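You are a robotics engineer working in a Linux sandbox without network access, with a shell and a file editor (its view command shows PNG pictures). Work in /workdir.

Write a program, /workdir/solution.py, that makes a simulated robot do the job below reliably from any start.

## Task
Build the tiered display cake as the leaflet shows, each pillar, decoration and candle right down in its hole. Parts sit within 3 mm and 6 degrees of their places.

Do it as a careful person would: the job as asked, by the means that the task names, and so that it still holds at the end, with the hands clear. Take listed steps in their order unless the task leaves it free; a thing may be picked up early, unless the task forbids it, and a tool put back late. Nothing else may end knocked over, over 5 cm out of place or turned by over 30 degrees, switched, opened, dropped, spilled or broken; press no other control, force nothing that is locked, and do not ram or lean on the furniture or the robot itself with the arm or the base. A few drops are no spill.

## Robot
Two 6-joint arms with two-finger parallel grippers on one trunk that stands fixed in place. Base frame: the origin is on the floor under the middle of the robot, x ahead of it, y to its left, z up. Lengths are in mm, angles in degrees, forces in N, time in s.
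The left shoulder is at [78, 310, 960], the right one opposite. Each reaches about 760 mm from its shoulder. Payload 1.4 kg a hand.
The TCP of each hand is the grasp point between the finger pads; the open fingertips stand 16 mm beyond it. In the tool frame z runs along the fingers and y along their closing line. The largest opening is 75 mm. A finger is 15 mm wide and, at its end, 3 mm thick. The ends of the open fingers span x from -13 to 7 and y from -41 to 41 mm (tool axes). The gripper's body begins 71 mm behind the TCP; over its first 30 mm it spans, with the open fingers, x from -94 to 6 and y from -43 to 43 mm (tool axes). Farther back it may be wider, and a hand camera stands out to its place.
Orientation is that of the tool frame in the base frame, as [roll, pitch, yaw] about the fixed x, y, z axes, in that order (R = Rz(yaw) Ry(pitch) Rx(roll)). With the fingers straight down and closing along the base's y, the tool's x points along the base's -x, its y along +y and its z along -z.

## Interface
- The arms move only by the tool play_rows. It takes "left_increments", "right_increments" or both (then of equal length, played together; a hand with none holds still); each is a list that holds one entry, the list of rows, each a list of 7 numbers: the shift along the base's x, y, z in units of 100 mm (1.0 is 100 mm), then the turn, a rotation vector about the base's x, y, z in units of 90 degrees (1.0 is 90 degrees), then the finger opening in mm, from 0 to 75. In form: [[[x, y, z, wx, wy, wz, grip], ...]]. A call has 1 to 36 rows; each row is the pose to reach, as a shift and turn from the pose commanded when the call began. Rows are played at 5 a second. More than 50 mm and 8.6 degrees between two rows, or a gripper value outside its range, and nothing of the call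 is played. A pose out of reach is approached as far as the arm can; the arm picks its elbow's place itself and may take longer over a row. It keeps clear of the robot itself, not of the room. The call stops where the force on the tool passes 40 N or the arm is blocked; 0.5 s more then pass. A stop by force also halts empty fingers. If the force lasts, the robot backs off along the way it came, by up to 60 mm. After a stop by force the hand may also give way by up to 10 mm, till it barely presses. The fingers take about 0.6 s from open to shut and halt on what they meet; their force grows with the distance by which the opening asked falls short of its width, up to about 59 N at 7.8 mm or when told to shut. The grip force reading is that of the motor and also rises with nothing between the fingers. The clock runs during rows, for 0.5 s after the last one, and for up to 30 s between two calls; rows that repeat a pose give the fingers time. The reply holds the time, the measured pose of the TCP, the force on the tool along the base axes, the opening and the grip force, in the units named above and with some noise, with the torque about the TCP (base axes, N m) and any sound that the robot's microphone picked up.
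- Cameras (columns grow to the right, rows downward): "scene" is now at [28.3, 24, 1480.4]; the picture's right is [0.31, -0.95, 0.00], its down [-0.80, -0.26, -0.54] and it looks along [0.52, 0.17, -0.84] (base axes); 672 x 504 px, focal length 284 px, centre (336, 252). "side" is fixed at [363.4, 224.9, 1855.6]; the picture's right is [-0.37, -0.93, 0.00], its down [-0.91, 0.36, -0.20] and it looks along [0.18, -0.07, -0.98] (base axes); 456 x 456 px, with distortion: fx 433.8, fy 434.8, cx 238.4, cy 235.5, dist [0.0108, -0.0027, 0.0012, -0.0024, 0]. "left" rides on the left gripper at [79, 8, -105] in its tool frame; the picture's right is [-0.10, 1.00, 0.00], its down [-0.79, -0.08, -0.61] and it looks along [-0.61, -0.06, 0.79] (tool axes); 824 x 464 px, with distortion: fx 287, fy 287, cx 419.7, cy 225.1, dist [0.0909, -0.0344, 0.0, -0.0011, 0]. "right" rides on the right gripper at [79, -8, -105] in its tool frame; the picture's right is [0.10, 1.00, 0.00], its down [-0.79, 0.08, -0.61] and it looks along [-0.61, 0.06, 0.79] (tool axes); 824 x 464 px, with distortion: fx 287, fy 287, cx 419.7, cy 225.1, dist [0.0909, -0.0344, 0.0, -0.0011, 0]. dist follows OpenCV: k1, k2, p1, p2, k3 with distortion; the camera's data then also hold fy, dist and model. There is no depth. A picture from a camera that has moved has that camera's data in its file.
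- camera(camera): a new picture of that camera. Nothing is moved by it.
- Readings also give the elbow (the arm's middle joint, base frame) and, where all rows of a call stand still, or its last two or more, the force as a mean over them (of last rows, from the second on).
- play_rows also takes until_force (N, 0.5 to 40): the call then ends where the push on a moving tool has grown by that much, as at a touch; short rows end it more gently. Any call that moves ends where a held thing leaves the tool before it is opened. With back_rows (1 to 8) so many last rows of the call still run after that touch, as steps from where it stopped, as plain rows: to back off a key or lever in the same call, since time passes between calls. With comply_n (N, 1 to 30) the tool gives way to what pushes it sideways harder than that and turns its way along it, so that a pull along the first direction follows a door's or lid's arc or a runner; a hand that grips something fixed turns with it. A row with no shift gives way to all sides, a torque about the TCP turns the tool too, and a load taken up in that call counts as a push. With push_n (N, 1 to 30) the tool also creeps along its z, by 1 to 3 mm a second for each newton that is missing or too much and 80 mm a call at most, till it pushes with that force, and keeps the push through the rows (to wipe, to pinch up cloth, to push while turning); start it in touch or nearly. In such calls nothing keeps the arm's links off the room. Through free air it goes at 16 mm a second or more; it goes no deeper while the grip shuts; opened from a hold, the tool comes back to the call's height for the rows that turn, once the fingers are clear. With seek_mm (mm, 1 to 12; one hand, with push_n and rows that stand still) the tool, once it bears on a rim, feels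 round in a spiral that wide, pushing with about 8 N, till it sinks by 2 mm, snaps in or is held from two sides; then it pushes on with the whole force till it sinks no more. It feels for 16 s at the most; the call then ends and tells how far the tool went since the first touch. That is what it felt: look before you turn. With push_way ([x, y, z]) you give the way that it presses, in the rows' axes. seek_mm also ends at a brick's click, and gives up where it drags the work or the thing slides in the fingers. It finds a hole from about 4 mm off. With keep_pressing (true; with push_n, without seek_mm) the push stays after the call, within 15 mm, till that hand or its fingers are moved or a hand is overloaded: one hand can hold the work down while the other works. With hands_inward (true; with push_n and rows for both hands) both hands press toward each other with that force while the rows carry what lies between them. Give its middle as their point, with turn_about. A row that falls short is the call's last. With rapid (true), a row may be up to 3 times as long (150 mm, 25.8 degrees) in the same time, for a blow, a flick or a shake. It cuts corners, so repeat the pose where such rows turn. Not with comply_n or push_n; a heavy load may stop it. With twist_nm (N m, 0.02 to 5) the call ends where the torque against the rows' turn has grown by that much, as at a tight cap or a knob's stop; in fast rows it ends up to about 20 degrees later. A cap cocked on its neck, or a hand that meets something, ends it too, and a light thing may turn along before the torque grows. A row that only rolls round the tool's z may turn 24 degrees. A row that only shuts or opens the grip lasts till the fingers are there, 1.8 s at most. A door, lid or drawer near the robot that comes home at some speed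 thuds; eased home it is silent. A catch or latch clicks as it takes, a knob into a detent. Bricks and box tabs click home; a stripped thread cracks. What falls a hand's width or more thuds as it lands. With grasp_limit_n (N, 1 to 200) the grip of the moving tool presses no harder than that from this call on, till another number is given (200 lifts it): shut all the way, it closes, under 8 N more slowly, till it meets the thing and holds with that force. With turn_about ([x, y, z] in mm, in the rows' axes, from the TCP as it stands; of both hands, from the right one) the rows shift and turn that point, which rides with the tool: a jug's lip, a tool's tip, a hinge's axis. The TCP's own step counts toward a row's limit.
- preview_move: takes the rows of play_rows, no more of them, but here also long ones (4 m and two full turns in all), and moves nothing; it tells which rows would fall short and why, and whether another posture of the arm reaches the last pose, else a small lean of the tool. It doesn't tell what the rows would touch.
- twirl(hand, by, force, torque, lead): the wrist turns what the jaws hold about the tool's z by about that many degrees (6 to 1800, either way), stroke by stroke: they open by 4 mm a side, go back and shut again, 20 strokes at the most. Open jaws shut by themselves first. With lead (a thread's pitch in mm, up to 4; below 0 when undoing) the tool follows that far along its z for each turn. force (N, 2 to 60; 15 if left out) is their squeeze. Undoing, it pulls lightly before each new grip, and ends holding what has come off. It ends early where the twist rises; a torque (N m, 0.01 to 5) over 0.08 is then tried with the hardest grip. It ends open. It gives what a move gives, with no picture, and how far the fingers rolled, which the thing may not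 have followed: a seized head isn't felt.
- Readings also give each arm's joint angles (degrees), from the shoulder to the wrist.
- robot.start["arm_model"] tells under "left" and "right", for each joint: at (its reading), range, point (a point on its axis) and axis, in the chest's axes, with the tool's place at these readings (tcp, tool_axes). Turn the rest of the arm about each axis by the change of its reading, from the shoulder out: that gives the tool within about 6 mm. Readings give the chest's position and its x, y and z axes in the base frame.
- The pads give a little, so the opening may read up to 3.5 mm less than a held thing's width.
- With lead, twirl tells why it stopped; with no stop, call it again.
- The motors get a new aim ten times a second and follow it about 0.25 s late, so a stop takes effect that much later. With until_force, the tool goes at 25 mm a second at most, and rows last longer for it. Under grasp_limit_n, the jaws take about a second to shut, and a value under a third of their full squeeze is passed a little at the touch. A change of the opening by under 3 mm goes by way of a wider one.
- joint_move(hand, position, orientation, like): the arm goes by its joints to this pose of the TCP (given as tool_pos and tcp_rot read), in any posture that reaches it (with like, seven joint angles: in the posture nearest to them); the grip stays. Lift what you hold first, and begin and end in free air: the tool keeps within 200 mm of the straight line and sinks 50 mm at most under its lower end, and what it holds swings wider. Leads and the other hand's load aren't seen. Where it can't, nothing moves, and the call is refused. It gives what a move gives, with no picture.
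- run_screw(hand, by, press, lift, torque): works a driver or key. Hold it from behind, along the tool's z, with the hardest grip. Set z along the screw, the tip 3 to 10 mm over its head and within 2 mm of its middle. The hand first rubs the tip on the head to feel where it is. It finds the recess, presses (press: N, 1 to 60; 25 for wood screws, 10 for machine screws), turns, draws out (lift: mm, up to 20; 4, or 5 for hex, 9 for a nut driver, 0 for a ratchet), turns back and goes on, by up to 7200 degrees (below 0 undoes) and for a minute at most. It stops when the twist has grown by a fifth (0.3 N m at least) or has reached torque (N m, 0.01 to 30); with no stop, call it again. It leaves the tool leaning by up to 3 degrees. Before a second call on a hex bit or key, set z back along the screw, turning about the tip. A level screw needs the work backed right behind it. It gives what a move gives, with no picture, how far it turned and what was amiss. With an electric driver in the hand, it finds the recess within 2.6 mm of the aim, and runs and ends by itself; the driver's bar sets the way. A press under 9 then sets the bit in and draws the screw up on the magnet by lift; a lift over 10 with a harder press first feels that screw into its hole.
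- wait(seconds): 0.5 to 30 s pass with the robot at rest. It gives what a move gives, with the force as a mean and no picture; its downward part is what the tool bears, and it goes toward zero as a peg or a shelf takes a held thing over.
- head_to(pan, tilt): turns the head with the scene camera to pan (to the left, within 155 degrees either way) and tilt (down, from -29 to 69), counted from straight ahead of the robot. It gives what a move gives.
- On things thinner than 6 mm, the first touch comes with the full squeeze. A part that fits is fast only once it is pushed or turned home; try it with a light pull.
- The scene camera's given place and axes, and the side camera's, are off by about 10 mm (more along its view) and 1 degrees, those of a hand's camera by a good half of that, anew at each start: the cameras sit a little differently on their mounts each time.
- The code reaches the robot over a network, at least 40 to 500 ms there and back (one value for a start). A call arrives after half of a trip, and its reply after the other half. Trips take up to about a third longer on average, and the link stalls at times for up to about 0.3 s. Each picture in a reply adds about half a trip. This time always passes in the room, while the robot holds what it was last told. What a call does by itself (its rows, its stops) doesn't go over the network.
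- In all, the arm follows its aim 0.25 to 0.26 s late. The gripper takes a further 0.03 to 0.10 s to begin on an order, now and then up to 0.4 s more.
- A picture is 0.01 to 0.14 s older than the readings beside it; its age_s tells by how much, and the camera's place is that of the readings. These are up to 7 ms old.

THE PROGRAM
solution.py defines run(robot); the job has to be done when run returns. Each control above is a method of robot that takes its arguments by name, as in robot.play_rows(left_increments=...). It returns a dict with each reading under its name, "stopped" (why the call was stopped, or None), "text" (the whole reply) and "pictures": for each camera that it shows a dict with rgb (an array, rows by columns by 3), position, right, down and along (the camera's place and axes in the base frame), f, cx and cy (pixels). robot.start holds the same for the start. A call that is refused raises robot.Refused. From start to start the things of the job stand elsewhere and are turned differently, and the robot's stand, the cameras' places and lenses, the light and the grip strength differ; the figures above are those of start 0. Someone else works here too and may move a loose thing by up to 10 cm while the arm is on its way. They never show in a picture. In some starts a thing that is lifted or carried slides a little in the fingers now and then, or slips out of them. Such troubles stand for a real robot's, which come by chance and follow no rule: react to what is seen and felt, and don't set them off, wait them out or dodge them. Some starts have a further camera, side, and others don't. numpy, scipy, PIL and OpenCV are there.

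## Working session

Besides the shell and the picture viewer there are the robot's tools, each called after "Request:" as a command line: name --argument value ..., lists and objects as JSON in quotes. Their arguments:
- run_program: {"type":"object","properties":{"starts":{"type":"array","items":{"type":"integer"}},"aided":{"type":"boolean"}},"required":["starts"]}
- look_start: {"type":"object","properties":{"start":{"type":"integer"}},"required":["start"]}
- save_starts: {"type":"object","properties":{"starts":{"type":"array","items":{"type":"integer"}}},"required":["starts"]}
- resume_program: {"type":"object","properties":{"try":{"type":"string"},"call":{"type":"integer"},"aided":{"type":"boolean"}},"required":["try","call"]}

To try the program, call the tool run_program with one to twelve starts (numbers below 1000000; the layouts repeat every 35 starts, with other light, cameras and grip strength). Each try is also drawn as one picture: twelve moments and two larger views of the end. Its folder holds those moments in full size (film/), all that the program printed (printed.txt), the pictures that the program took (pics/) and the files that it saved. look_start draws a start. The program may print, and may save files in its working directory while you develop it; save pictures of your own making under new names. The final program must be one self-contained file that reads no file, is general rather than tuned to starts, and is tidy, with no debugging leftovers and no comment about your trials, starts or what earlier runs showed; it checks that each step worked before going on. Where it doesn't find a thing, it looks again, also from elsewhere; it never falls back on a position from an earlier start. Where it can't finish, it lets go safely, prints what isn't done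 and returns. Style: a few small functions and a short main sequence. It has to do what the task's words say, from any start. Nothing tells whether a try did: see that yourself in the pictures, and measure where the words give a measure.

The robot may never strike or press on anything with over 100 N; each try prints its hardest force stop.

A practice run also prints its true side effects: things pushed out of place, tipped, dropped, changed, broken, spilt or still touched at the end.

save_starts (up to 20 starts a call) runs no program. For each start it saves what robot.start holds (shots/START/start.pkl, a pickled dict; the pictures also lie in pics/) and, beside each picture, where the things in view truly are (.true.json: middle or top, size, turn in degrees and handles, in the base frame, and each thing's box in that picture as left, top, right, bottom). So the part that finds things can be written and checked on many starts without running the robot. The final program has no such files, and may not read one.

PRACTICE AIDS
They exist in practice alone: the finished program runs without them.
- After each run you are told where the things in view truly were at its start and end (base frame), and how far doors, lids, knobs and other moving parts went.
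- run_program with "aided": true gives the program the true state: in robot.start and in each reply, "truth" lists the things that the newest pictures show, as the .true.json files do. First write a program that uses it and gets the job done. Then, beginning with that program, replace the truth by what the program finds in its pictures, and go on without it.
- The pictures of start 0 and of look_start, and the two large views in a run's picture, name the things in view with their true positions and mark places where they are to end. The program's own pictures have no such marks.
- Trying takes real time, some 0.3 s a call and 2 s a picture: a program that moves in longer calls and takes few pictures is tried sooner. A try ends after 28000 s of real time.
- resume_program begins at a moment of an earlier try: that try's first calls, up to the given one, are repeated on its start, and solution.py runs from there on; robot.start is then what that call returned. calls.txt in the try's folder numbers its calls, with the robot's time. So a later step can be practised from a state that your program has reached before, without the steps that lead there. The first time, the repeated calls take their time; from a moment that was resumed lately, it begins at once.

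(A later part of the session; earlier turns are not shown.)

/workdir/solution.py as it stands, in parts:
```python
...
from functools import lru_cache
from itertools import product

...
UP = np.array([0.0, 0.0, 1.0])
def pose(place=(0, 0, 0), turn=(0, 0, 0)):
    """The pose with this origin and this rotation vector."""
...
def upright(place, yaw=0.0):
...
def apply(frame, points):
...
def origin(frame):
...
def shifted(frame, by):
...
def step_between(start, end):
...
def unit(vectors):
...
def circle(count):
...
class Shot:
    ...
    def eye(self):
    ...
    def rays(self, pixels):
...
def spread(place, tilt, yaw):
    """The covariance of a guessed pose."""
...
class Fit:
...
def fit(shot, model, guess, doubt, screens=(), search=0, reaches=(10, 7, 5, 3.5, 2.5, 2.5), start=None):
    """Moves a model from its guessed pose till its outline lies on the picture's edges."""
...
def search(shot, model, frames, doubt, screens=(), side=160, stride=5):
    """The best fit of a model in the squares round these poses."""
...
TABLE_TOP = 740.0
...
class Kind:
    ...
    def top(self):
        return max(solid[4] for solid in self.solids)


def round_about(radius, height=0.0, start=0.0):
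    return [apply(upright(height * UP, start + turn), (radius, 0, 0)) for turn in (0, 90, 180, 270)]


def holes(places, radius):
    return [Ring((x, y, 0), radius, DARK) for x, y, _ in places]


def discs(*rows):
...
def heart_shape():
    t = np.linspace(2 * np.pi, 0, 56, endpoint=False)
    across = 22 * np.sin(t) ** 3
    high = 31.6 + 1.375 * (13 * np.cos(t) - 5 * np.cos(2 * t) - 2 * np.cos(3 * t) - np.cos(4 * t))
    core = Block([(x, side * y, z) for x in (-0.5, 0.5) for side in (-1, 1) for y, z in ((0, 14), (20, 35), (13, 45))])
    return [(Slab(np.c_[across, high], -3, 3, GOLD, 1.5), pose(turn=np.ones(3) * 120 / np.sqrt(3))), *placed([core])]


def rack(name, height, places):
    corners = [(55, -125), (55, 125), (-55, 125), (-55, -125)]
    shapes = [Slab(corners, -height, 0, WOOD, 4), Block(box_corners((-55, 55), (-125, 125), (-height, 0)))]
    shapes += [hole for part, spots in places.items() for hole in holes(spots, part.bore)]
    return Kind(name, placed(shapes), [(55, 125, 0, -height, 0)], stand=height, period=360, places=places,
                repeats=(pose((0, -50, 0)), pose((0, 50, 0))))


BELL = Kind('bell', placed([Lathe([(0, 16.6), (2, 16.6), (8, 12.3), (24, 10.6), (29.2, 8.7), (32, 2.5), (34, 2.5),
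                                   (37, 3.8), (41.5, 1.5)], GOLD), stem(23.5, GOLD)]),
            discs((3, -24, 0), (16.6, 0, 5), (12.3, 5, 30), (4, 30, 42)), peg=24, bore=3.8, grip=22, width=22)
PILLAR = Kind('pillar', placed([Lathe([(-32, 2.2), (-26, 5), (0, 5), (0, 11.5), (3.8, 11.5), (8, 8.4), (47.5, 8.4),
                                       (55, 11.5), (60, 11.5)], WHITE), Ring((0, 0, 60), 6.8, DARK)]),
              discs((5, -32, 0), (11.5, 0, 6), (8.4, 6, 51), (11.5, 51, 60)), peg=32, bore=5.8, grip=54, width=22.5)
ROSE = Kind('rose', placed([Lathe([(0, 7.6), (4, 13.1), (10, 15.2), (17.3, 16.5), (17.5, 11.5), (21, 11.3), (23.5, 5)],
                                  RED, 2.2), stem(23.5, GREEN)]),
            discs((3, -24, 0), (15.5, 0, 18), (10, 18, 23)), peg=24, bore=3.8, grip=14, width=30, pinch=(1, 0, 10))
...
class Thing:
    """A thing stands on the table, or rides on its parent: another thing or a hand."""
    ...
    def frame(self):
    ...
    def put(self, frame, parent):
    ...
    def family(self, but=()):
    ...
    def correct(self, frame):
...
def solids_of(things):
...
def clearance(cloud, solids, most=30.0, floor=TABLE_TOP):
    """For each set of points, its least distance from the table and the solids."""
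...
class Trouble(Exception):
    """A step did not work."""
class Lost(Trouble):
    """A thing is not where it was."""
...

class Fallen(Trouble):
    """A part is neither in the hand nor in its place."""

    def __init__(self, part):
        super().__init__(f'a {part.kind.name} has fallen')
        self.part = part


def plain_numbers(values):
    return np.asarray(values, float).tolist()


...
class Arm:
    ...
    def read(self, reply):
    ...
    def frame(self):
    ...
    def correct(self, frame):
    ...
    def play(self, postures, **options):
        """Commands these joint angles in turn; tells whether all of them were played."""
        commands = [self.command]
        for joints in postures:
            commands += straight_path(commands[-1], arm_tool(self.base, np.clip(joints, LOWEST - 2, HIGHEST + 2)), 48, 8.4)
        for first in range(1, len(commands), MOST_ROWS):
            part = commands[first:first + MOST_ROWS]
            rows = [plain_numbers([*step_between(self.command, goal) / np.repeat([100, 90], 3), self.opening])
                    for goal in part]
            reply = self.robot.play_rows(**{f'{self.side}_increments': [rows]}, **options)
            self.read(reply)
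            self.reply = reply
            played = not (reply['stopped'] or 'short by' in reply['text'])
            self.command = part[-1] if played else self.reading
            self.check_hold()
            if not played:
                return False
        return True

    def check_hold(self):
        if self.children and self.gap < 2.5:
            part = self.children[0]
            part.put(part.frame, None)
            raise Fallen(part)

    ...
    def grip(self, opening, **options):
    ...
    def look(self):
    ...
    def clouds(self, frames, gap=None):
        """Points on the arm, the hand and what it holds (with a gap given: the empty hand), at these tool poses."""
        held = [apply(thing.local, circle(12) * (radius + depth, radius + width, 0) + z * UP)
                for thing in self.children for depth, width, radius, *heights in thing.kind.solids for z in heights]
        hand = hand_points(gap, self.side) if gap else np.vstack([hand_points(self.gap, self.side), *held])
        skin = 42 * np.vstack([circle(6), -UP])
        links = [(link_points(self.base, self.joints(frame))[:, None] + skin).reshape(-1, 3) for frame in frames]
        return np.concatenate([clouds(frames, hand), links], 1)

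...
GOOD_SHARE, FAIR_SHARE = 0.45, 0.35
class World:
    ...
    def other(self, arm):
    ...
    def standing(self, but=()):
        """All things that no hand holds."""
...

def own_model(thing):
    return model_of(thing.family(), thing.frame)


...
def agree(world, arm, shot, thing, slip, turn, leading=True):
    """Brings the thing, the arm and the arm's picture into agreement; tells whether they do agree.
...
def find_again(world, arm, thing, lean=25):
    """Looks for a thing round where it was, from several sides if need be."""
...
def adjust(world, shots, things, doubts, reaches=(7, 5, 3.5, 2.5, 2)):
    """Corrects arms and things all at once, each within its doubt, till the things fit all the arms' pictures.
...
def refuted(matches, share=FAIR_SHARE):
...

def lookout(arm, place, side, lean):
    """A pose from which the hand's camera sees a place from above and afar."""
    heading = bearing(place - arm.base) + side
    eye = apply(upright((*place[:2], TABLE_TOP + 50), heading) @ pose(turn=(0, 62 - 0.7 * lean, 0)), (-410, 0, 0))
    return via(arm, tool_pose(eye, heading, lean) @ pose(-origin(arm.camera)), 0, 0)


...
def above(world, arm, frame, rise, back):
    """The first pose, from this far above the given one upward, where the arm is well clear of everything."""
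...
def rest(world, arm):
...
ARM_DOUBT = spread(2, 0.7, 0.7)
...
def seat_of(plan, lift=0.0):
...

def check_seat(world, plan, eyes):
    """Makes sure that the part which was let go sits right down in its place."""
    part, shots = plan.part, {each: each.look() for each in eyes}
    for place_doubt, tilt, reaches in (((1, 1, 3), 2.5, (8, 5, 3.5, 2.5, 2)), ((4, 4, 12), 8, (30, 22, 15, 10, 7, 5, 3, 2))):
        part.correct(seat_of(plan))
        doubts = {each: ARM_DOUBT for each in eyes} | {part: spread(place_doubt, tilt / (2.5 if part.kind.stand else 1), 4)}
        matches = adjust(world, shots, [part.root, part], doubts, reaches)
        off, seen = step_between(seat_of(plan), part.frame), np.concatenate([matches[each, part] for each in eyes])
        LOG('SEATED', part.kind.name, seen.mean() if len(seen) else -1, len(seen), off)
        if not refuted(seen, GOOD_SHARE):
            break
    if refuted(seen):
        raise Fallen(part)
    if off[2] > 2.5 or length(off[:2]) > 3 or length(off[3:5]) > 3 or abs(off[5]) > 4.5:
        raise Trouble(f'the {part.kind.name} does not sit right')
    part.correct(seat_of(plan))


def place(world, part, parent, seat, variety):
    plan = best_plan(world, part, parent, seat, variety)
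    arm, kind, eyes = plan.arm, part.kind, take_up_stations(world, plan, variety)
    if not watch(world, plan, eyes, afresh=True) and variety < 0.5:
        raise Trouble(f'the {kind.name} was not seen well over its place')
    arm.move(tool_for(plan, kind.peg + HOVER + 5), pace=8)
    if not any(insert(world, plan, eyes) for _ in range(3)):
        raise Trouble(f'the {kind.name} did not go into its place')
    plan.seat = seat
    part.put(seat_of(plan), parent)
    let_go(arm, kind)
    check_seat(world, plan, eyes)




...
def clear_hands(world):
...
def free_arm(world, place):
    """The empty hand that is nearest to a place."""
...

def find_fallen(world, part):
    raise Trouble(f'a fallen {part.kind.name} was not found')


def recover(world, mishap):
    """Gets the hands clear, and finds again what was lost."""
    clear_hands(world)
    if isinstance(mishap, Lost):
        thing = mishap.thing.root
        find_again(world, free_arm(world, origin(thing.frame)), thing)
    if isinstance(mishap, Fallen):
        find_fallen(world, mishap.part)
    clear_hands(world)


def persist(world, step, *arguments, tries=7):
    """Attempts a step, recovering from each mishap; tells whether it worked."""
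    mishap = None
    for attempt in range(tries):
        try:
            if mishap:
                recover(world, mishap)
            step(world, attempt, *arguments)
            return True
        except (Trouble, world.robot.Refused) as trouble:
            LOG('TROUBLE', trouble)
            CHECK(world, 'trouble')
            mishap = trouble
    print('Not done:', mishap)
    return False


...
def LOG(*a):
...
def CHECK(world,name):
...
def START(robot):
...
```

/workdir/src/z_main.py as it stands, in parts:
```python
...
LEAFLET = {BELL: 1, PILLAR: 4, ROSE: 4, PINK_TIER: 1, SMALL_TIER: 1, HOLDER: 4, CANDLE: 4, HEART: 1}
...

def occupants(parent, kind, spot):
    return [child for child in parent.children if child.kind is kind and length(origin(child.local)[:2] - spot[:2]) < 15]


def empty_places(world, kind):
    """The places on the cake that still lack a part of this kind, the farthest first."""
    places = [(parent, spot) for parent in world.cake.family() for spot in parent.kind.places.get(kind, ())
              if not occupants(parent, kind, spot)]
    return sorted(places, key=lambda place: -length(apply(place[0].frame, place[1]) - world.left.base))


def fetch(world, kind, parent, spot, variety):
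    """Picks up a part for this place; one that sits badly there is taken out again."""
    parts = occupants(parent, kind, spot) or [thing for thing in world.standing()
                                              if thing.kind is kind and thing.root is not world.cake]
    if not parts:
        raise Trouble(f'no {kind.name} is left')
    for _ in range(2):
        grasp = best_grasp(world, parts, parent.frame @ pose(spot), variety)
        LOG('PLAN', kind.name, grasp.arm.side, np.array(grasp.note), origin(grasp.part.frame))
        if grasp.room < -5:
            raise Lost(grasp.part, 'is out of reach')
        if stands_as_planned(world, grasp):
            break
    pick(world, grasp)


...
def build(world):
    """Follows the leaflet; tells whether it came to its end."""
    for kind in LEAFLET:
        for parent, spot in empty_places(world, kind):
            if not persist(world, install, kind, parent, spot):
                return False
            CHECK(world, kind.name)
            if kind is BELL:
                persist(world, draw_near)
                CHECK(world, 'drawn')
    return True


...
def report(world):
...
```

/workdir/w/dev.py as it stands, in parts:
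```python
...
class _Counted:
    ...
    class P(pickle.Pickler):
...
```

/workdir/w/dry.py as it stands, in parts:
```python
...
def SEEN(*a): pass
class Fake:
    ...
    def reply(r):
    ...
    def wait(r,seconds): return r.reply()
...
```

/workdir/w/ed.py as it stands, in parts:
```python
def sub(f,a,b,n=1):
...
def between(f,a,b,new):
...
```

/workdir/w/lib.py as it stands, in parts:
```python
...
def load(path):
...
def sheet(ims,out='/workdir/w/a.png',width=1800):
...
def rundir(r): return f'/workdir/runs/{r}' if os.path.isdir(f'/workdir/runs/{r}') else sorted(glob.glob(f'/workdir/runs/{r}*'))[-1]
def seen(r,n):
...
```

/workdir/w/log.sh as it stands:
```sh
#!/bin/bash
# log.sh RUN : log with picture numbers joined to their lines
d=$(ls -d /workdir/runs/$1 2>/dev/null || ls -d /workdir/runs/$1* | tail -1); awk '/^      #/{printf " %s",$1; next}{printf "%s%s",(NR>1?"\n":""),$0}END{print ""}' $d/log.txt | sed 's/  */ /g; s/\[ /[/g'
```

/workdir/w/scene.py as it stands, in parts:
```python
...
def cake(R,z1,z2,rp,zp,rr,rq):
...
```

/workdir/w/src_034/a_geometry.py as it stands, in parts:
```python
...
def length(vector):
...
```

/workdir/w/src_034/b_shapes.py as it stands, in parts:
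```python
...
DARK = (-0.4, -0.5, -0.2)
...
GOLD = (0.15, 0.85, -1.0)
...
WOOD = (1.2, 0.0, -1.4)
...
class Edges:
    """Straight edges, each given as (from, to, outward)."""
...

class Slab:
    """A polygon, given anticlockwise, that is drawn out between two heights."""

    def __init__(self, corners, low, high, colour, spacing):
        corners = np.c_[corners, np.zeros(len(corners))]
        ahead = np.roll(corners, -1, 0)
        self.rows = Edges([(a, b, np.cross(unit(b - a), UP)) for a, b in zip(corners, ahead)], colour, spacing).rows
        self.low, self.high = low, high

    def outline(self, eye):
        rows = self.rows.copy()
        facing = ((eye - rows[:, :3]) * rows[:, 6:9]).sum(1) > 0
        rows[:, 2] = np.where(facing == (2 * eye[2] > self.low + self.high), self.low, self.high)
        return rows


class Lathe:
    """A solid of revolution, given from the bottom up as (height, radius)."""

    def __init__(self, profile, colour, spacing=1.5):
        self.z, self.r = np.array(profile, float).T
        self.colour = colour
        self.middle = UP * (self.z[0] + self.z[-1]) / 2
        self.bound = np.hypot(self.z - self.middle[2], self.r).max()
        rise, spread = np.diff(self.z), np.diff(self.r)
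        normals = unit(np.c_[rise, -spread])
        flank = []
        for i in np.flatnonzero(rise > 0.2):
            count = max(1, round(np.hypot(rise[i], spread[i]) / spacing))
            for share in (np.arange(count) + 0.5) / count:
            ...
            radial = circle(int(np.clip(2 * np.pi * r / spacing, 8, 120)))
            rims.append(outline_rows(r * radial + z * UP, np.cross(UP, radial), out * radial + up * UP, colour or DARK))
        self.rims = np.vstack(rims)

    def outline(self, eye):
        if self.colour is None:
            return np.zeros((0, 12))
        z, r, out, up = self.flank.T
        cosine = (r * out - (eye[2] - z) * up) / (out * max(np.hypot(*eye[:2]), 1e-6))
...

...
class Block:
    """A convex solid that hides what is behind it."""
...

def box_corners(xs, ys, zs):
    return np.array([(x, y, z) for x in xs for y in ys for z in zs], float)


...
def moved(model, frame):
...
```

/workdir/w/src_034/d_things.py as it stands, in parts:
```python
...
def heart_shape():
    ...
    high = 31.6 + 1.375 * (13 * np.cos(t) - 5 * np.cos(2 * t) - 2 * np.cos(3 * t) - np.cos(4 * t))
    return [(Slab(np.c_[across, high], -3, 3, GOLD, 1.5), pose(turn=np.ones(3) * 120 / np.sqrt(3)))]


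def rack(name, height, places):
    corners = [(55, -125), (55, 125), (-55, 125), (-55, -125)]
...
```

View /workdir/w/b.png

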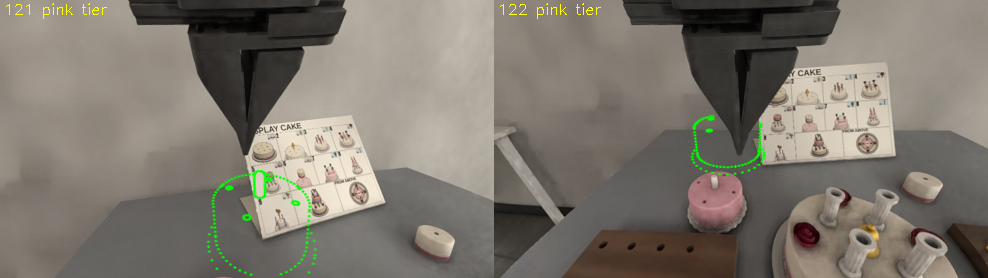

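```bash
cd /workdir; grep -l "held thing left" runs/*/log.txt; python3 - <<'E'
import glob,re,numpy as np
for f in sorted(glob.glob('runs/03[2-5]*/log.txt')):
    out=[];p='';k=0
    for l in open(f):
        if l.startswith('PLAN'): p=' '.join(l.split('[')[0].split()[1:-1]); k=0
        m=re.match(r'  in hand (\d )?\[(.*?)\]',l)
        if m:
            v=np.array([float(x) for x in m.group(2).split()]); k+=1
            if np.linalg.norm(v[:3])>3 or np.linalg.norm(v[3:])>4: out.append('%s#%d %.0fmm %.0fd'%(p,k,np.linalg.norm(v[:3]),np.linalg.norm(v[3:])))
    print(f[5:-8],'; '.join(out)[:230])
E
```

```text
runs/035_start76/log.txt
032_start10 
032_start3 
032_start50 
032_start52 
033_start57 
033_start58 
033_start60 pillar#1 14mm 2d
033_start61 
033_start62 
033_start63 
033_start64 candle holder#1 1mm 6d
033_start65 small tier#2 5mm 0d; candle holder#2 1mm 4d; candle#1 5mm 3d; candle#2 4mm 0d
033_start66 
033_start67 
033_start68 pillar#2 3mm 1d; candle holder#1 2mm 5d; candle#1 6mm 2d; candle#2 3mm 1d
033_start69 
034_start60 candle#1 11mm 4d
034_start61 
034_start62 candle#1 12mm 4d
034_start63 
034_start64 candle#4 5mm 8d; candle#1 13mm 5d
034_start68 pink tier#2 6mm 0d; candle holder#1 2mm 6d; candle#1 13mm 2d
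034_start70 rose#1 2mm 5d
034_start71 pillar#2 9mm 1d; candle holder#2 4mm 31d; candle holder#3 5mm 26d; candle holder#1 2mm 5d
035_start62 small tier#2 4mm 0d; candle#1 11mm 5d; candle#2 3mm 2d
035_start64 candle#1 13mm 5d; candle#2 11mm 4d
035_start70 candle#1 8mm 2d; candle#2 5mm 1d
035_start72 pillar#1 5mm 1d
035_start73 candle#1 16mm 18d; candle#2 8mm 3d; candle#3 13mm 7d
035_start74 candle holder#1 2mm 5d
035_start75 candle holder#1 2mm 5d; candle holder#1 2mm 6d; candle#1 3mm 3d; candle#1 11mm 3d; candle#2 10mm 1d
035_start76 candle holder#1 2mm 5d; candle#1 8mm 1d; candle#2 7mm 2d; heart#2 4mm 7d
```

```bash
cd /workdir; for s in 62 64 70 73 75 76; do w/log.sh 035_start$s | awk '/^PLAN/{p=$0; n=0; buf=""} /lifted|try|in hand|adjust l\/low|grasp miss/{buf=buf "\n" substr($0,1,110)} /in hand/{n++; split($0,a,/[\[\]]/); split(a[2],v," "); if(n==1 && p~/candle l/ && v[1]*v[1]+v[2]*v[2]+v[3]*v[3]>25) print p buf}'; done | cut -c1-120 | head -90
```

```text
PLAN candle left [40.0 -45.0 0.0 18.1 14.9] [495.2 -112.9 746.0]
 adjust l/low rack 0.90(499) l/candle 0.78(67) #200
 adjust l/low rack 0.82(549) l/candle 0.56(64) #201
 grasp miss [0.9 0.2 0.8 -0.2 0.1 0.1]
 lifted 7.10 [0.9 -0.5 -2.9 -0.1 -0.1 -0.0] [-0.3 1.0 -3.0]
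 try [0.2 -0.3 0.1 -0.3 -0.2 0.0] 0.52 86
 try [3.8 -5.3 9.2 -3.9 -2.7 0.0] 0.71 88
 try [0.1 -0.2 -6.9 -0.3 -0.2 0.0] 0.41 91
 try [-0.3 0.3 6.4 0.2 0.3 -0.0] 0.47 97
 in hand 1 [3.8 -5.3 9.2 -3.9 -2.7 0.0] 0.71
PLAN candle left [40.0 -45.0 0.0 18.1 13.4] [493.5 -99.0 746.0]
 adjust l/low rack 0.91(289) l/candle 0.81(70) #252
 adjust l/low rack 0.84(387) l/candle 0.34(58) #253
 grasp miss [2.0 -0.6 3.6 -0.3 -0.5 0.0]
 lifted 7.00 [-0.7 1.0 -3.6 0.1 0.2 0.0] [-0.5 0.8 -2.6]
 try [0.2 -0.7 0.2 -0.7 -0.2 -0.0] 0.53 83
 try [2.3 -7.2 10.9 -4.7 -1.4 -0.0] 0.74 85
 try [0.2 -0.8 -6.8 -0.8 -0.2 -0.0] 0.42 88
 try [0.1 -0.8 7.2 -0.7 -0.2 -0.0] 0.36 97
 in hand 1 [2.3 -7.2 10.9 -4.7 -1.4 -0.0] 0.74
PLAN candle left [40.0 -45.0 0.0 18.1 14.9] [532.8 -82.4 746.0]
 adjust l/low rack 0.90(465) l/candle 0.81(70) #196
 adjust l/low rack 0.83(498) l/candle 0.33(51) #197
 grasp miss [0.1 -0.4 1.6 0.0 -0.1 -0.1]
 lifted 7.30 [1.3 -0.3 -0.2 -0.2 -0.3 0.1] [1.2 -0.2 -3.5]
 try [0.2 -0.0 0.1 -0.1 -0.1 -0.0] 0.49 98
 try [2.4 -3.1 6.6 -1.8 -1.2 0.0] 0.71 87
 try [0.2 -0.0 -6.9 -0.1 -0.1 -0.0] 0.39 80
 try [0.5 -0.5 8.3 -0.3 -0.2 -0.0] 0.70 88
 in hand 1 [2.4 -3.1 6.6 -1.8 -1.2 0.0] 0.71
PLAN candle left [40.0 -45.0 0.0 18.1 13.4] [520.1 -17.7 746.0]
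 adjust l/low rack 0.92(286) l/candle 0.80(70) #258
 adjust l/low rack 0.76(382) l/candle 0.46(65) #259
 grasp miss [-0.3 0.7 -0.3 0.2 0.0 -0.0]
 lifted 7.10 [0.3 0.7 -0.7 -0.1 -0.1 0.0] [0.5 0.9 -3.1]
 try [0.6 -0.2 0.1 -0.2 -0.6 -0.0] 0.45 100
 try [4.7 -3.8 7.2 -3.0 -3.9 -0.1] 0.61 88
 try [0.7 -0.1 -6.9 -0.2 -0.6 -0.0] 0.35 84
 try [1.8 -1.2 9.2 -1.1 -1.7 -0.0] 0.59 88
 try [2.8 3.5 0.2 3.9 -3.1 -0.0] 0.02 82
 try [-1.2 -5.2 2.4 -5.4 1.7 -0.1] -0.00 104
 try [-5.9 5.4 0.6 6.0 6.6 0.1] 0.34 83
 try [5.8 -4.8 -0.0 -5.5 -6.5 -0.1] 0.47 100
 try [-12.6 11.4 2.7 12.7 14.5 0.1] 0.31 80
 try [12.1 -10.4 2.0 -11.9 -13.9 -0.3] 0.69 100
 try [-21.2 17.2 7.6 20.2 24.8 0.3] 0.16 86
 try [18.4 -16.1 4.9 -18.7 -21.8 -0.6] 0.37 97
 in hand 1 [12.1 -10.4 2.0 -11.9 -13.9 -0.3] 0.69
PLAN candle left [40.0 -45.0 0.0 18.1 13.4] [512.3 -109.5 746.0]
 adjust l/low rack 0.89(305) l/candle 0.78(67) #230
 adjust l/low rack 0.83(389) l/candle 0.38(55) #231
 grasp miss [0.2 -0.2 1.1 -0.1 -0.0 -0.1]
 lifted 7.10 [0.3 0.5 -1.7 -0.0 0.1 0.0] [-0.3 -0.1 -3.4]
 try [0.9 -0.4 0.0 -0.5 -0.8 -0.0] 0.59 78
 try [3.3 -5.7 9.2 -4.3 -2.5 -0.0] 0.76 86
 try [0.8 -0.3 -7.0 -0.4 -0.7 -0.0] 0.51 67
 try [1.8 -2.7 10.5 -2.4 -1.7 -0.0] 0.76 87
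 in hand 1 [1.8 -2.7 10.5 -2.4 -1.7 -0.0] 0.76
PLAN candle left [40.0 -45.0 0.0 18.1 14.9] [511.8 -104.2 746.0]
 adjust l/low rack 0.87(496) l/candle 0.73(64) #200
 adjust l/low rack 0.79(538) l/candle 0.39(54) #201
 grasp miss [2.2 -0.9 1.5 -0.2 -0.1 0.1]
 lifted 7.00 [0.0 -0.9 1.2 -0.2 -0.3 -0.1] [-4.0 3.1 -3.1]
 try [0.9 -0.5 0.1 -0.5 -0.9 -0.0] 0.54 100
 try [2.4 -3.0 6.3 -2.1 -1.7 -0.0] 0.71 92
 try [0.9 -0.4 -6.9 -0.4 -0.8 -0.0] 0.45 86
 try [0.9 -0.7 7.9 -0.7 -0.9 -0.0] 0.72 96
 in hand 1 [0.9 -0.7 7.9 -0.7 -0.9 -0.0] 0.72
```

```bash
cd /workdir/w; cat > t2.py <<'E'
from lib import *
ims=[]
for r,n in (('035_start62',201),('035_start73',259),('035_start76',201)):
    s=seen(r,n); P=sorted(glob.glob(rundir(r)+'/pics/*_left.png'),key=lambda p:int(os.path.basename(p).split('_')[0]))
    E=np.array([length(np.array(json.load(open(p[:-4]+'.json'))['position'])-s.eye) for p in P]); 
    c=[i for i in np.argsort(E)[:12] if abs(cv2.imread(P[i])[...,::-1]-s.rgb).mean()<2][0]
    im=cv2.imread(P[c+1])[::-1,::-1]; ims.append(cv2.resize(im[120:420,260:540],None,fx=1.7,fy=1.7))
sheet(ims)
E
python3 t2.py
```

```text
(no output)
```

View /workdir/w/a.png

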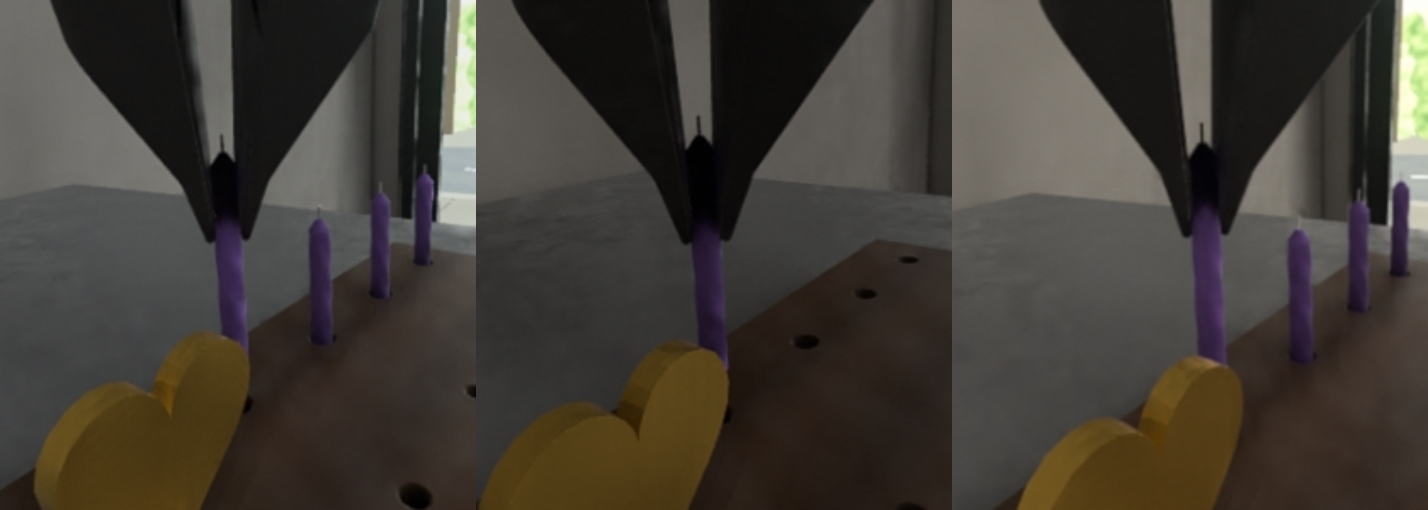

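```bash
cd /workdir/w; cp -r ../src src_035; cat > t.py <<'E'
from ed import *
import re
# a slab is a block with an outline
s=open('/workdir/src/b_shapes.py').read()
i,j=s.index('class Slab:'),s.index('class Lathe:'); s=s[:i]+s[j:]
s=s.replace("def box_corners(",'''class Slab(Block):
    """A polygon, given anticlockwise, that is drawn out between two heights."""

    def __init__(self, corners, low, high, colour, spacing):
        corners = np.c_[corners, np.zeros(len(corners))]
        super().__init__(np.vstack([corners + low * UP, corners + high * UP]))
        ahead = np.roll(corners, -1, 0)
        self.rows = Edges([(a, b, np.cross(unit(b - a), UP)) for a, b in zip(corners, ahead)], colour, spacing).rows
        self.low, self.high, self.colour = low, high, colour

    def outline(self, eye):
        rows = self.rows.copy()
        facing = ((eye - rows[:, :3]) * rows[:, 6:9]).sum(1) > 0
        rows[:, 2] = np.where(facing == (2 * eye[2] > self.low + self.high), self.low, self.high)
        return rows


def box_corners(''')
s=s.replace("""        if self.colour is None:
            return np.zeros((0, 12))
""","").replace("colour or DARK","colour")
open('/workdir/src/b_shapes.py','w').write(s)
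between('d_things',"    core = Block(","def rack(","""    return [(Slab(np.c_[across, high], -3, 3, GOLD, 1.5), pose(turn=np.ones(3) * 120 / np.sqrt(3)))]


""")
sub('d_things',"""    shapes = [Slab(corners, -height, 0, WOOD, 4), Block(box_corners((-55, 55), (-125, 125), (-height, 0)))]
""","""    shapes = [Slab(corners, -height, 0, WOOD, 4)]
""")
sub('d_things',"""        return max(solid[4] for solid in self.solids)
""","""        return max(solid[4] for solid in self.solids)

    @property
    def rims(self):
        return np.vstack([circle(12) * (radius + depth, radius + width, 0) + z * UP
                          for depth, width, radius, *heights in self.solids for z in heights])

    @property
    def colour(self):
        return self.model[0][0].colour
""")
sub('f_arm',"""        held = [apply(thing.local, circle(12) * (radius + depth, radius + width, 0) + z * UP)
                for thing in self.children for depth, width, radius, *heights in thing.kind.solids for z in heights]
""","""        held = [apply(thing.local, thing.kind.rims) for thing in self.children]
""")
sub('f_arm',"self.check_hold()","self.check_hold(reply['stopped'] or '')")
sub('f_arm',"""    def check_hold(self):
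        if self.children and self.gap < 2.5:""","""    def check_hold(self, stop):
        if self.children and (self.gap < 2.5 or 'left the tool' in stop):""")
between('f_arm',"class Fallen(","def plain_numbers",'''class Fallen(Lost):
    """A part is neither in the hand nor in its place."""

    def __init__(self, part):
        super().__init__(part, 'has fallen')


''')
# a candle may still rock
between('j_place',"def check_seat(","def place(",'''def seating_error(world, plan, eyes):
    """How far from its seat the part that was let go is seen to be."""
    part, shots = plan.part, {each: each.look() for each in eyes}
    for place_doubt, tilt, reaches in (((1, 1, 3), 2.5, (8, 5, 3.5, 2.5, 2)), ((4, 4, 12), 8, (30, 22, 15, 10, 7, 5, 3, 2))):
        part.correct(seat_of(plan))
        doubts = {each: ARM_DOUBT for each in eyes} | {part: spread(place_doubt, tilt / (2.5 if part.kind.stand else 1), 4)}
        matches = adjust(world, shots, [part.root, part], doubts, reaches)
        seen = np.concatenate([matches[each, part] for each in eyes])
        LOG('SEATED', part.kind.name, seen.mean() if len(seen) else -1, len(seen), step_between(seat_of(plan), part.frame))
        if not refuted(seen, GOOD_SHARE):
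            break
    if refuted(seen):
        raise Fallen(part)
    return step_between(seat_of(plan), part.frame)


def check_seat(world, plan, eyes):
    """Makes sure that the part sits right down in its place, once it has stopped rocking."""
    for _ in range(2):
        off = seating_error(world, plan, eyes)
        if off[2] < 2.5 and length(off[:2]) < 3 and length(off[3:5]) < 3 and abs(off[5]) < 4.5:
            plan.part.correct(seat_of(plan))
            return
        world.robot.wait(seconds=2)
    raise Trouble(f'the {plan.part.kind.name} does not sit right')


''')
sub('g_world',"def lookout(arm, place, side, lean):","def lookout(arm, place, side, lean, far=410):")
sub('g_world',"62 - 0.7 * lean, 0)), (-410, 0, 0))","62 - 0.7 * lean, 0)), (-far, 0, 0))")
sub('g_world',"def own_model(thing):",'''def occupants(parent, kind, spot):
    return [child for child in parent.children if child.kind is kind and length(origin(child.local)[:2] - spot[:2]) < 15]


def empty_places(things, kind):
    return [(parent, spot) for parent in things for spot in parent.kind.places.get(kind, ())
            if not occupants(parent, kind, spot)]


def own_model(thing):''')
between('z_main',"def occupants(","def fetch(",'''def places_to_fill(world, kind):
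    """The places on the cake that still lack a part of this kind, the farthest first."""
    return sorted(empty_places(world.cake.family(), kind),
                  key=lambda place: -length(apply(place[0].frame, place[1]) - world.left.base))


''')
sub('z_main',"in empty_places(world, kind):","in places_to_fill(world, kind):")
sub('z_main',"raise Trouble(f'no {kind.name} is left')","raise Lost(Thing(kind, world.cake.frame), 'is missing')")
between('l_recover',"def find_fallen(","def persist(",'''def recover(world, mishap):
    """Gets the hands clear, and finds again what was lost."""
    clear_hands(world)
    if isinstance(mishap, Lost):
        thing = mishap.thing if isinstance(mishap, Fallen) else mishap.thing.root
        if isinstance(mishap, Fallen) or thing not in world.things or not stands_on_table(thing):
            find_fallen(world, thing)
        else:
            find_again(world, free_arm(world, origin(thing.frame)), thing)
    clear_hands(world)


''')
open('/workdir/src/k_fallen.py','w').write('''
# ---------------------------------------------------------------- finding what has fallen

def stands_on_table(thing):
    return thing.kind.stand and abs(thing.frame[2, 3] - TABLE_TOP - thing.kind.stand) < 1


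def resting_poses(kind):
    """How a dropped part may stand or lie on a level, with its middle over the origin."""
    turns = [*product((76, 90, 104), range(0, 360, 15)), *product([0] if kind.stand else [], (0, 30, 60))]
    frames = [upright((0, 0, 0), yaw) @ pose(turn=(0, tilt, 0)) @ pose(-UP * (kind.bottom + kind.top) / 2) for tilt, yaw in turns]
    return [shifted(frame, -apply(frame, kind.rims)[:, 2].min() * UP) for frame in frames]


def coloured_spots(world, shot, kind):
    """Where a picture shows patches of a kind's colour on level ground, other than its known twins."""
    tint, size = shot.rgb @ np.float32(kind.colour), 1.5 + kind.width / 6
    tint = cv2.GaussianBlur(tint, (0, 0), size) - cv2.GaussianBlur(tint, (0, 0), 3 * size)
    peaks = np.argwhere(tint == cv2.dilate(tint, np.ones((21, 21))))
    pixels = peaks[np.argsort(-tint[tuple(peaks.T)])[:60], ::-1]
    ground = solids_of(world.standing())
    twins = solids_of([thing for thing in world.standing() if thing.kind.colour == kind.colour and not thing.kind.stand])
    for ray in shot.rays(pixels):
        way = shot.eye + np.outer(np.arange(100, 900, 2), ray)
        way = way[:1 + (clearance(way[:, None], ground) < 0).argmax()]
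        roomy = clearance(way[None, -1:] + 8 * UP, ground)[0] > 5 and clearance(way[None], twins, floor=0)[0] > 3
        if len(way) > 1 and roomy and world.table_edge < way[-1, 0] < world.table_edge + 480:
            yield way[-1]


def spot_fallen(world, arm, part, view):
    """The best fit of a dropped part in the picture from a pose, and what it sits in, if anything."""
    kind, near = part.kind, origin(part.frame)
    rest(world, world.other(arm))
    travel(world, arm, above(world, arm, view, 0, 0))
    shot = arm.look()
    any(agree(world, arm, shot, thing, 10, 3) for thing in sorted(world.things, key=lambda thing: length(origin(thing.frame) - near)))
    screens = world.screens([])
    finds = [(fit(shot, kind.model, parent.frame @ pose(spot), spread((1.5, 1.5, 3), 2, 5), screens), parent)
             for parent, spot in empty_places(world.standing(), kind)]
    for spot in islice(coloured_spots(world, shot, kind), 6):
        frames = [shifted(frame, spot) for frame in resting_poses(kind)]
        finds.append((search(shot, kind.model, frames, spread((8, 8, 1), 5, 10), screens, 50 + kind.width, 3), None))
    LOG(' fallen?', *['%s %.2f(%d) %s;' % (p and p.kind.name, f.share, f.count, origin(f.frame).round()) for f, p in finds])
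    best = max(finds, key=lambda find: find[0].worth, default=(Fit(part.frame, 0.0, 0), None))  # DEV
    SEEN(shot, moved(kind.model, best[0].frame), screens, kind.name, best[0].frame)
    return max(finds, key=lambda find: find[0].worth, default=(Fit(part.frame, 0.0, 0), None))


def find_fallen(world, part):
    """Looks for a dropped part from several sides, and then closely at what seems to be it."""
    part.put(part.frame, None)
    world.things = [thing for thing in world.things if thing is not part]
    fell_at = origin(part.frame)
    for side, arm in product((0, 35, -35), sorted(world.arms, key=lambda arm: length(fell_at - arm.base))):
        arm.grip(75)
        found, parent = spot_fallen(world, arm, part, lookout(arm, fell_at, side, 20))
        if found.worth > 0.4:
            found, parent = spot_fallen(world, arm, part, lookout(arm, origin(found.frame), side, 10, 240))
        if found.worth > 0.6:
            part.put(found.frame, parent)
            world.things += [] if parent else [part]
            LOG('FOUND', part.kind.name, parent and parent.kind.name, origin(part.frame), part.frame[:3, 2] * 10)
            return
    raise Trouble(f'a fallen {part.kind.name} was not found')
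''')
sub('a_geometry',"from itertools import product","from itertools import islice, product")
E
python3 t.py; cd ..; cat src/z_main.py > w/x_drop.py; cat >> w/x_drop.py <<'E'


_ARMED = [None]; _RNG = np.random.default_rng(1); DROP = {BELL: 1, PILLAR: 4, ROSE: 4}
_travel, _line_up = travel, line_up
def _drop(arm, path):
    part = arm.children[0]; _ARMED[0] = None
    arm.follow(path); arm.grip(min(75, arm.gap + 25)); arm.robot.wait(seconds=1.5); LOG('DROP', part.kind.name, origin(part.frame)); part.put(part.frame, None); raise Fallen(part)
def travel(world, arm, goal, margin=18.0):
    if arm.children and _ARMED[0] is not None and _ARMED[0] < 0.8:
        follow = arm.follow
        def cut(path, *a):
            del arm.follow; _drop(arm, path[:max(1, int(len(path) * _ARMED[0] / 0.8))])
        arm.follow = cut
    return _travel(world, arm, goal, margin)
def line_up(world, plan, eyes):
    _line_up(world, plan, eyes)
    if _ARMED[0] is not None: _drop(plan.arm, [plan.arm.frame])
def run(robot):
    global _RNG
    world = START(robot); _RNG = np.random.default_rng(int(abs(world.left.reading[0, 3]) * 1000))
    world.things or persist(world, prepare, tries=2)
    for kind in LEAFLET:
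        for k, (parent, spot) in enumerate(places_to_fill(world, kind)):
            _ARMED[0] = _RNG.random() if k < DROP.get(kind, 0) else None
            ok = persist(world, install, kind, parent, spot, tries=4)
            LOG('RESULT', kind.name, ok); CHECK(world, kind.name)
            if not ok: persist(world, finish, tries=4)
            if kind is BELL and ok: persist(world, draw_near)
        if kind is [*DROP][-1] or (kind is BELL and not ok): break
    report(world); CHECK(world, 'END')
E
sed -i 's/DROP = {BELL: 1, PILLAR: 4, ROSE: 4}/DROP = {PILLAR: 3, ROSE: 3}/' w/x_drop.py; w/build.sh w/x_drop.py; grep -n "Lathe(\[.*None" src/*.py | head -3; timeout 500 python3 w/dry.py solution.py 7 2>&1 | tail; grep "DROP\|FOUND\|TROUBLE\|RESULT" /tmp/dry/log.txt | cut -c1-150 | head -30
```

```text
Not on the cake: 1 x pink tier
Not on the cake: 1 x small tier
Not on the cake: 4 x candle holder
Not on the cake: 4 x candle
Not on the cake: 1 x heart
calls 295 cpu 209
RESULT bell True
TROUBLE the large tier could not be drawn near
DROP pillar [514.2 202.7 884.7]
TROUBLE the pillar has fallen
FOUND pillar large tier [502.9 203.3 822.0] [ 0.0  0.0 10.0]
RESULT pillar True
DROP pillar [502.9 203.3 869.1]
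TROUBLE the pillar has fallen
FOUND pillar large tier [502.9 203.3 822.0] [ 0.0  0.0 10.0]
RESULT pillar True
DROP pillar [436.3 435.4 889.3]
TROUBLE the pillar has fallen
FOUND pillar large tier [436.9 203.3 822.0] [ 0.0  0.0 10.0]
RESULT pillar True
RESULT pillar True
DROP rose [468.2 497.0 857.1]
TROUBLE the rose has fallen
FOUND rose large tier [469.9 246.3 822.0] [ 0.0  0.0 10.0]
RESULT rose True
DROP rose [455.3 451.9 942.4]
TROUBLE the rose has fallen
FOUND rose large tier [393.9 170.3 822.0] [ 0.0  0.0 10.0]
RESULT rose True
DROP rose [469.9 246.3 851.0]
TROUBLE the rose has fallen
FOUND rose large tier [469.9 246.3 822.0] [ 0.0  0.0 10.0]
RESULT rose True
RESULT rose True
```

Request:
run_program --starts '[77,78,79]' --aided true

```text
start 77: the program ran to its end; ended at 1926 s after 498 calls; force stops 0; side effects: dc pillar0 on the floor; picture: runs/036_start77/film.png
truly, at the start (base frame, mm): large cake tier middle [565.0, 170.0, 781.0], turned -90.0 degrees; cake pillar middle [456.0, 571.0, 796.0], turned -73.0 degrees; sugar rose middle [402.0, 555.0, 781.0], turned -73.0 degrees; candle holder middle [423.0, -213.0, 765.0], turned -99.0 degrees; cake candle middle [479.0, -222.0, 780.0], turned -99.0 degrees; cake pillar middle [470.0, 523.0, 796.0], turned -73.0 degrees; sugar rose middle [416.0, 507.0, 781.0], turned -73.0 degrees; candle holder middle [431.0, -164.0, 765.0], turned -99.0 degrees; cake candle middle [487.0, -172.0, 780.0], turned -99.0 degrees; cake pillar middle [484.0, 475.0, 796.0], turned -73.0 degrees; sugar rose middle [431.0, 460.0, 781.0], turned -73.0 degrees; candle holder middle [439.0, -114.0, 765.0], turned -99.0 degrees; cake candle middle [494.0, -123.0, 780.0], turned -99.0 degrees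; cake pillar middle [499.0, 428.0, 796.0], turned -73.0 degrees; sugar rose middle [445.0, 412.0, 781.0], turned -73.0 degrees; candle holder middle [447.0, -65.0, 765.0], turned -99.0 degrees
truly, at the end (base frame, mm): large cake tier middle [454.0, 170.0, 781.0], turned -90.0 degrees; cake pillar middle [644.0, 117.0, 12.0], turned 106.0 degrees; sugar rose middle [530.0, 561.0, 751.0], turned -97.0 degrees; candle holder middle [423.0, -213.0, 765.0], turned -99.0 degrees; cake candle middle [479.0, -222.0, 780.0], turned -99.0 degrees; cake pillar middle [487.0, 203.0, 836.0], turned -131.0 degrees; sugar rose middle [454.0, 95.0, 821.0], turned -106.0 degrees; candle holder middle [431.0, -164.0, 765.0], turned -99.0 degrees; cake candle middle [487.0, -172.0, 780.0], turned -99.0 degrees; cake pillar middle [530.0, 319.0, 768.0], turned -28.0 degrees; sugar rose middle [530.0, 169.0, 821.0], turned 178.0 degrees; candle holder middle [439.0, -114.0, 765.0], turned -99.0 degrees; cake candle middle [494.0, -123.0, 780.0], turned -99.0 degrees; cake pillar middle [486.0, 137.0, 836.0], turned 156.0 degrees; sugar rose middle [174.0, -78.0, 60.0], turned -64.0 degrees; candle holder middle [447.0, -65.0, 765.0], turned -99.0 degrees
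Not done: the pillar is out of reach
Not done: the pillar is out of reach
Not done: the rose is out of reach
Not done: the rose is out of reach
Not on the cake: 2 x pillar
Not on the cake: 2 x rose
Not on the cake: 1 x pink tier
Not on the cake: 1 x small tier
Not on the cake: 4 x candle holder
Not on the cake: 4 x candle
Not on the cake: 1 x heart

start 78: the program crashed; ended at 228 s after 82 calls; force stops 0; side effects: none; picture: runs/036_start78/film.png
truly, at the start (base frame, mm): large cake tier middle [526.0, 242.0, 781.0], turned -87.0 degrees; cake pillar middle [510.0, 608.0, 796.0], turned -105.0 degrees; sugar rose middle [456.0, 622.0, 781.0], turned -105.0 degrees; candle holder middle [461.0, -146.0, 765.0], turned -81.0 degrees; cake candle middle [516.0, -137.0, 780.0], turned -81.0 degrees; cake pillar middle [497.0, 560.0, 796.0], turned -105.0 degrees; sugar rose middle [443.0, 574.0, 781.0], turned -105.0 degrees; candle holder middle [453.0, -97.0, 765.0], turned -81.0 degrees; cake candle middle [508.0, -88.0, 780.0], turned -81.0 degrees; cake pillar middle [484.0, 511.0, 796.0], turned -105.0 degrees; sugar rose middle [430.0, 526.0, 781.0], turned -105.0 degrees; candle holder middle [445.0, -47.0, 765.0], turned -81.0 degrees; cake candle middle [500.0, -39.0, 780.0], turned -81.0 degrees; cake pillar middle [471.0, 463.0, 796.0], turned -105.0 degrees; sugar rose middle [417.0, 478.0, 781.0], turned -105.0 degrees; candle holder middle [437.0, 2.0, 765.0], turned -81.0 degrees
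truly, at the end (base frame, mm): large cake tier middle [526.0, 242.0, 781.0], turned -87.0 degrees; cake pillar middle [510.0, 608.0, 796.0], turned -105.0 degrees; sugar rose middle [456.0, 622.0, 781.0], turned -105.0 degrees; candle holder middle [461.0, -146.0, 765.0], turned -81.0 degrees; cake candle middle [516.0, -137.0, 780.0], turned -81.0 degrees; cake pillar middle [497.0, 560.0, 796.0], turned -105.0 degrees; sugar rose middle [443.0, 574.0, 781.0], turned -105.0 degrees; candle holder middle [453.0, -97.0, 765.0], turned -81.0 degrees; cake candle middle [508.0, -88.0, 780.0], turned -81.0 degrees; cake pillar middle [484.0, 511.0, 796.0], turned -105.0 degrees; sugar rose middle [430.0, 526.0, 781.0], turned -105.0 degrees; candle holder middle [445.0, -47.0, 765.0], turned -81.0 degrees; cake candle middle [500.0, -39.0, 780.0], turned -81.0 degrees; cake pillar middle [471.0, 463.0, 796.0], turned -105.0 degrees; sugar rose middle [417.0, 478.0, 781.0], turned -105.0 degrees; candle holder middle [437.0, 2.0, 765.0], turned -81.0 degrees
Not done: the left hand found no free way
Traceback (most recent call last):
  File "solution.py", line 2157, in run
    if kind is BELL and ok: persist(world, draw_near)
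                            ~~~~~~~^^^^^^^^^^^^^^^^^^
  File "solution.py", line 1966, in persist
    step(world, attempt, *arguments)
    ~~~~^^^^^^^^^^^^^^^^^^^^^^^^^^^^
  File "solution.py", line 1829, in draw_near
    goal = working_place(world, cake)
  File "solution.py", line 1425, in working_place
    x = max(world.table_edge + 105, 455)
            ^^^^^^^^^^^^^^^^
AttributeError: 'World' object has no attribute 'table_edge'

start 79: the program ran to its end; ended at 1494 s after 447 calls; force stops 0; side effects: none; picture: runs/036_start79/film.png
truly, at the start (base frame, mm): large cake tier middle [572.0, 154.0, 781.0], turned -95.0 degrees; cake pillar middle [488.0, 549.0, 796.0], turned -95.0 degrees; sugar rose middle [432.0, 554.0, 781.0], turned -95.0 degrees; candle holder middle [426.0, -228.0, 765.0], turned -92.0 degrees; cake candle middle [482.0, -230.0, 780.0], turned -92.0 degrees; cake pillar middle [484.0, 499.0, 796.0], turned -95.0 degrees; sugar rose middle [428.0, 504.0, 781.0], turned -95.0 degrees; candle holder middle [427.0, -178.0, 765.0], turned -92.0 degrees; cake candle middle [483.0, -180.0, 780.0], turned -92.0 degrees; cake pillar middle [479.0, 449.0, 796.0], turned -95.0 degrees; sugar rose middle [423.0, 454.0, 781.0], turned -95.0 degrees; candle holder middle [429.0, -128.0, 765.0], turned -92.0 degrees; cake candle middle [485.0, -130.0, 780.0], turned -92.0 degrees; cake pillar middle [475.0, 399.0, 796.0], turned -95.0 degrees; sugar rose middle [419.0, 404.0, 781.0], turned -95.0 degrees; candle holder middle [430.0, -78.0, 765.0], turned -92.0 degrees
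truly, at the end (base frame, mm): large cake tier middle [455.0, 165.0, 781.0], turned -94.0 degrees; cake pillar middle [490.0, 196.0, 836.0], turned -58.0 degrees; sugar rose middle [453.0, 534.0, 805.0], turned 162.0 degrees; candle holder middle [426.0, -228.0, 765.0], turned -92.0 degrees; cake candle middle [482.0, -230.0, 780.0], turned -92.0 degrees; cake pillar middle [485.0, 130.0, 836.0], turned -177.0 degrees; sugar rose middle [449.0, 90.0, 821.0], turned -71.0 degrees; candle holder middle [427.0, -178.0, 765.0], turned -92.0 degrees; cake candle middle [483.0, -180.0, 780.0], turned -92.0 degrees; cake pillar middle [420.0, 135.0, 836.0], turned -5.0 degrees; sugar rose middle [531.0, 159.0, 821.0], turned -169.0 degrees; candle holder middle [429.0, -128.0, 765.0], turned -92.0 degrees; cake candle middle [485.0, -130.0, 780.0], turned -92.0 degrees; cake pillar middle [545.0, 295.0, 754.0], turned -71.0 degrees; sugar rose middle [504.0, 284.0, 754.0], turned -144.0 degrees; candle holder middle [430.0, -78.0, 765.0], turned -92.0 degrees
Not done: the pillar is out of reach
Not done: the rose is out of reach
Not done: the rose is out of reach
Not on the cake: 1 x pillar
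Not on the cake: 2 x rose
Not on the cake: 1 x pink tier
Not on the cake: 1 x small tier
Not on the cake: 4 x candle holder
Not on the cake: 4 x candle
Not on the cake: 1 x heart
```

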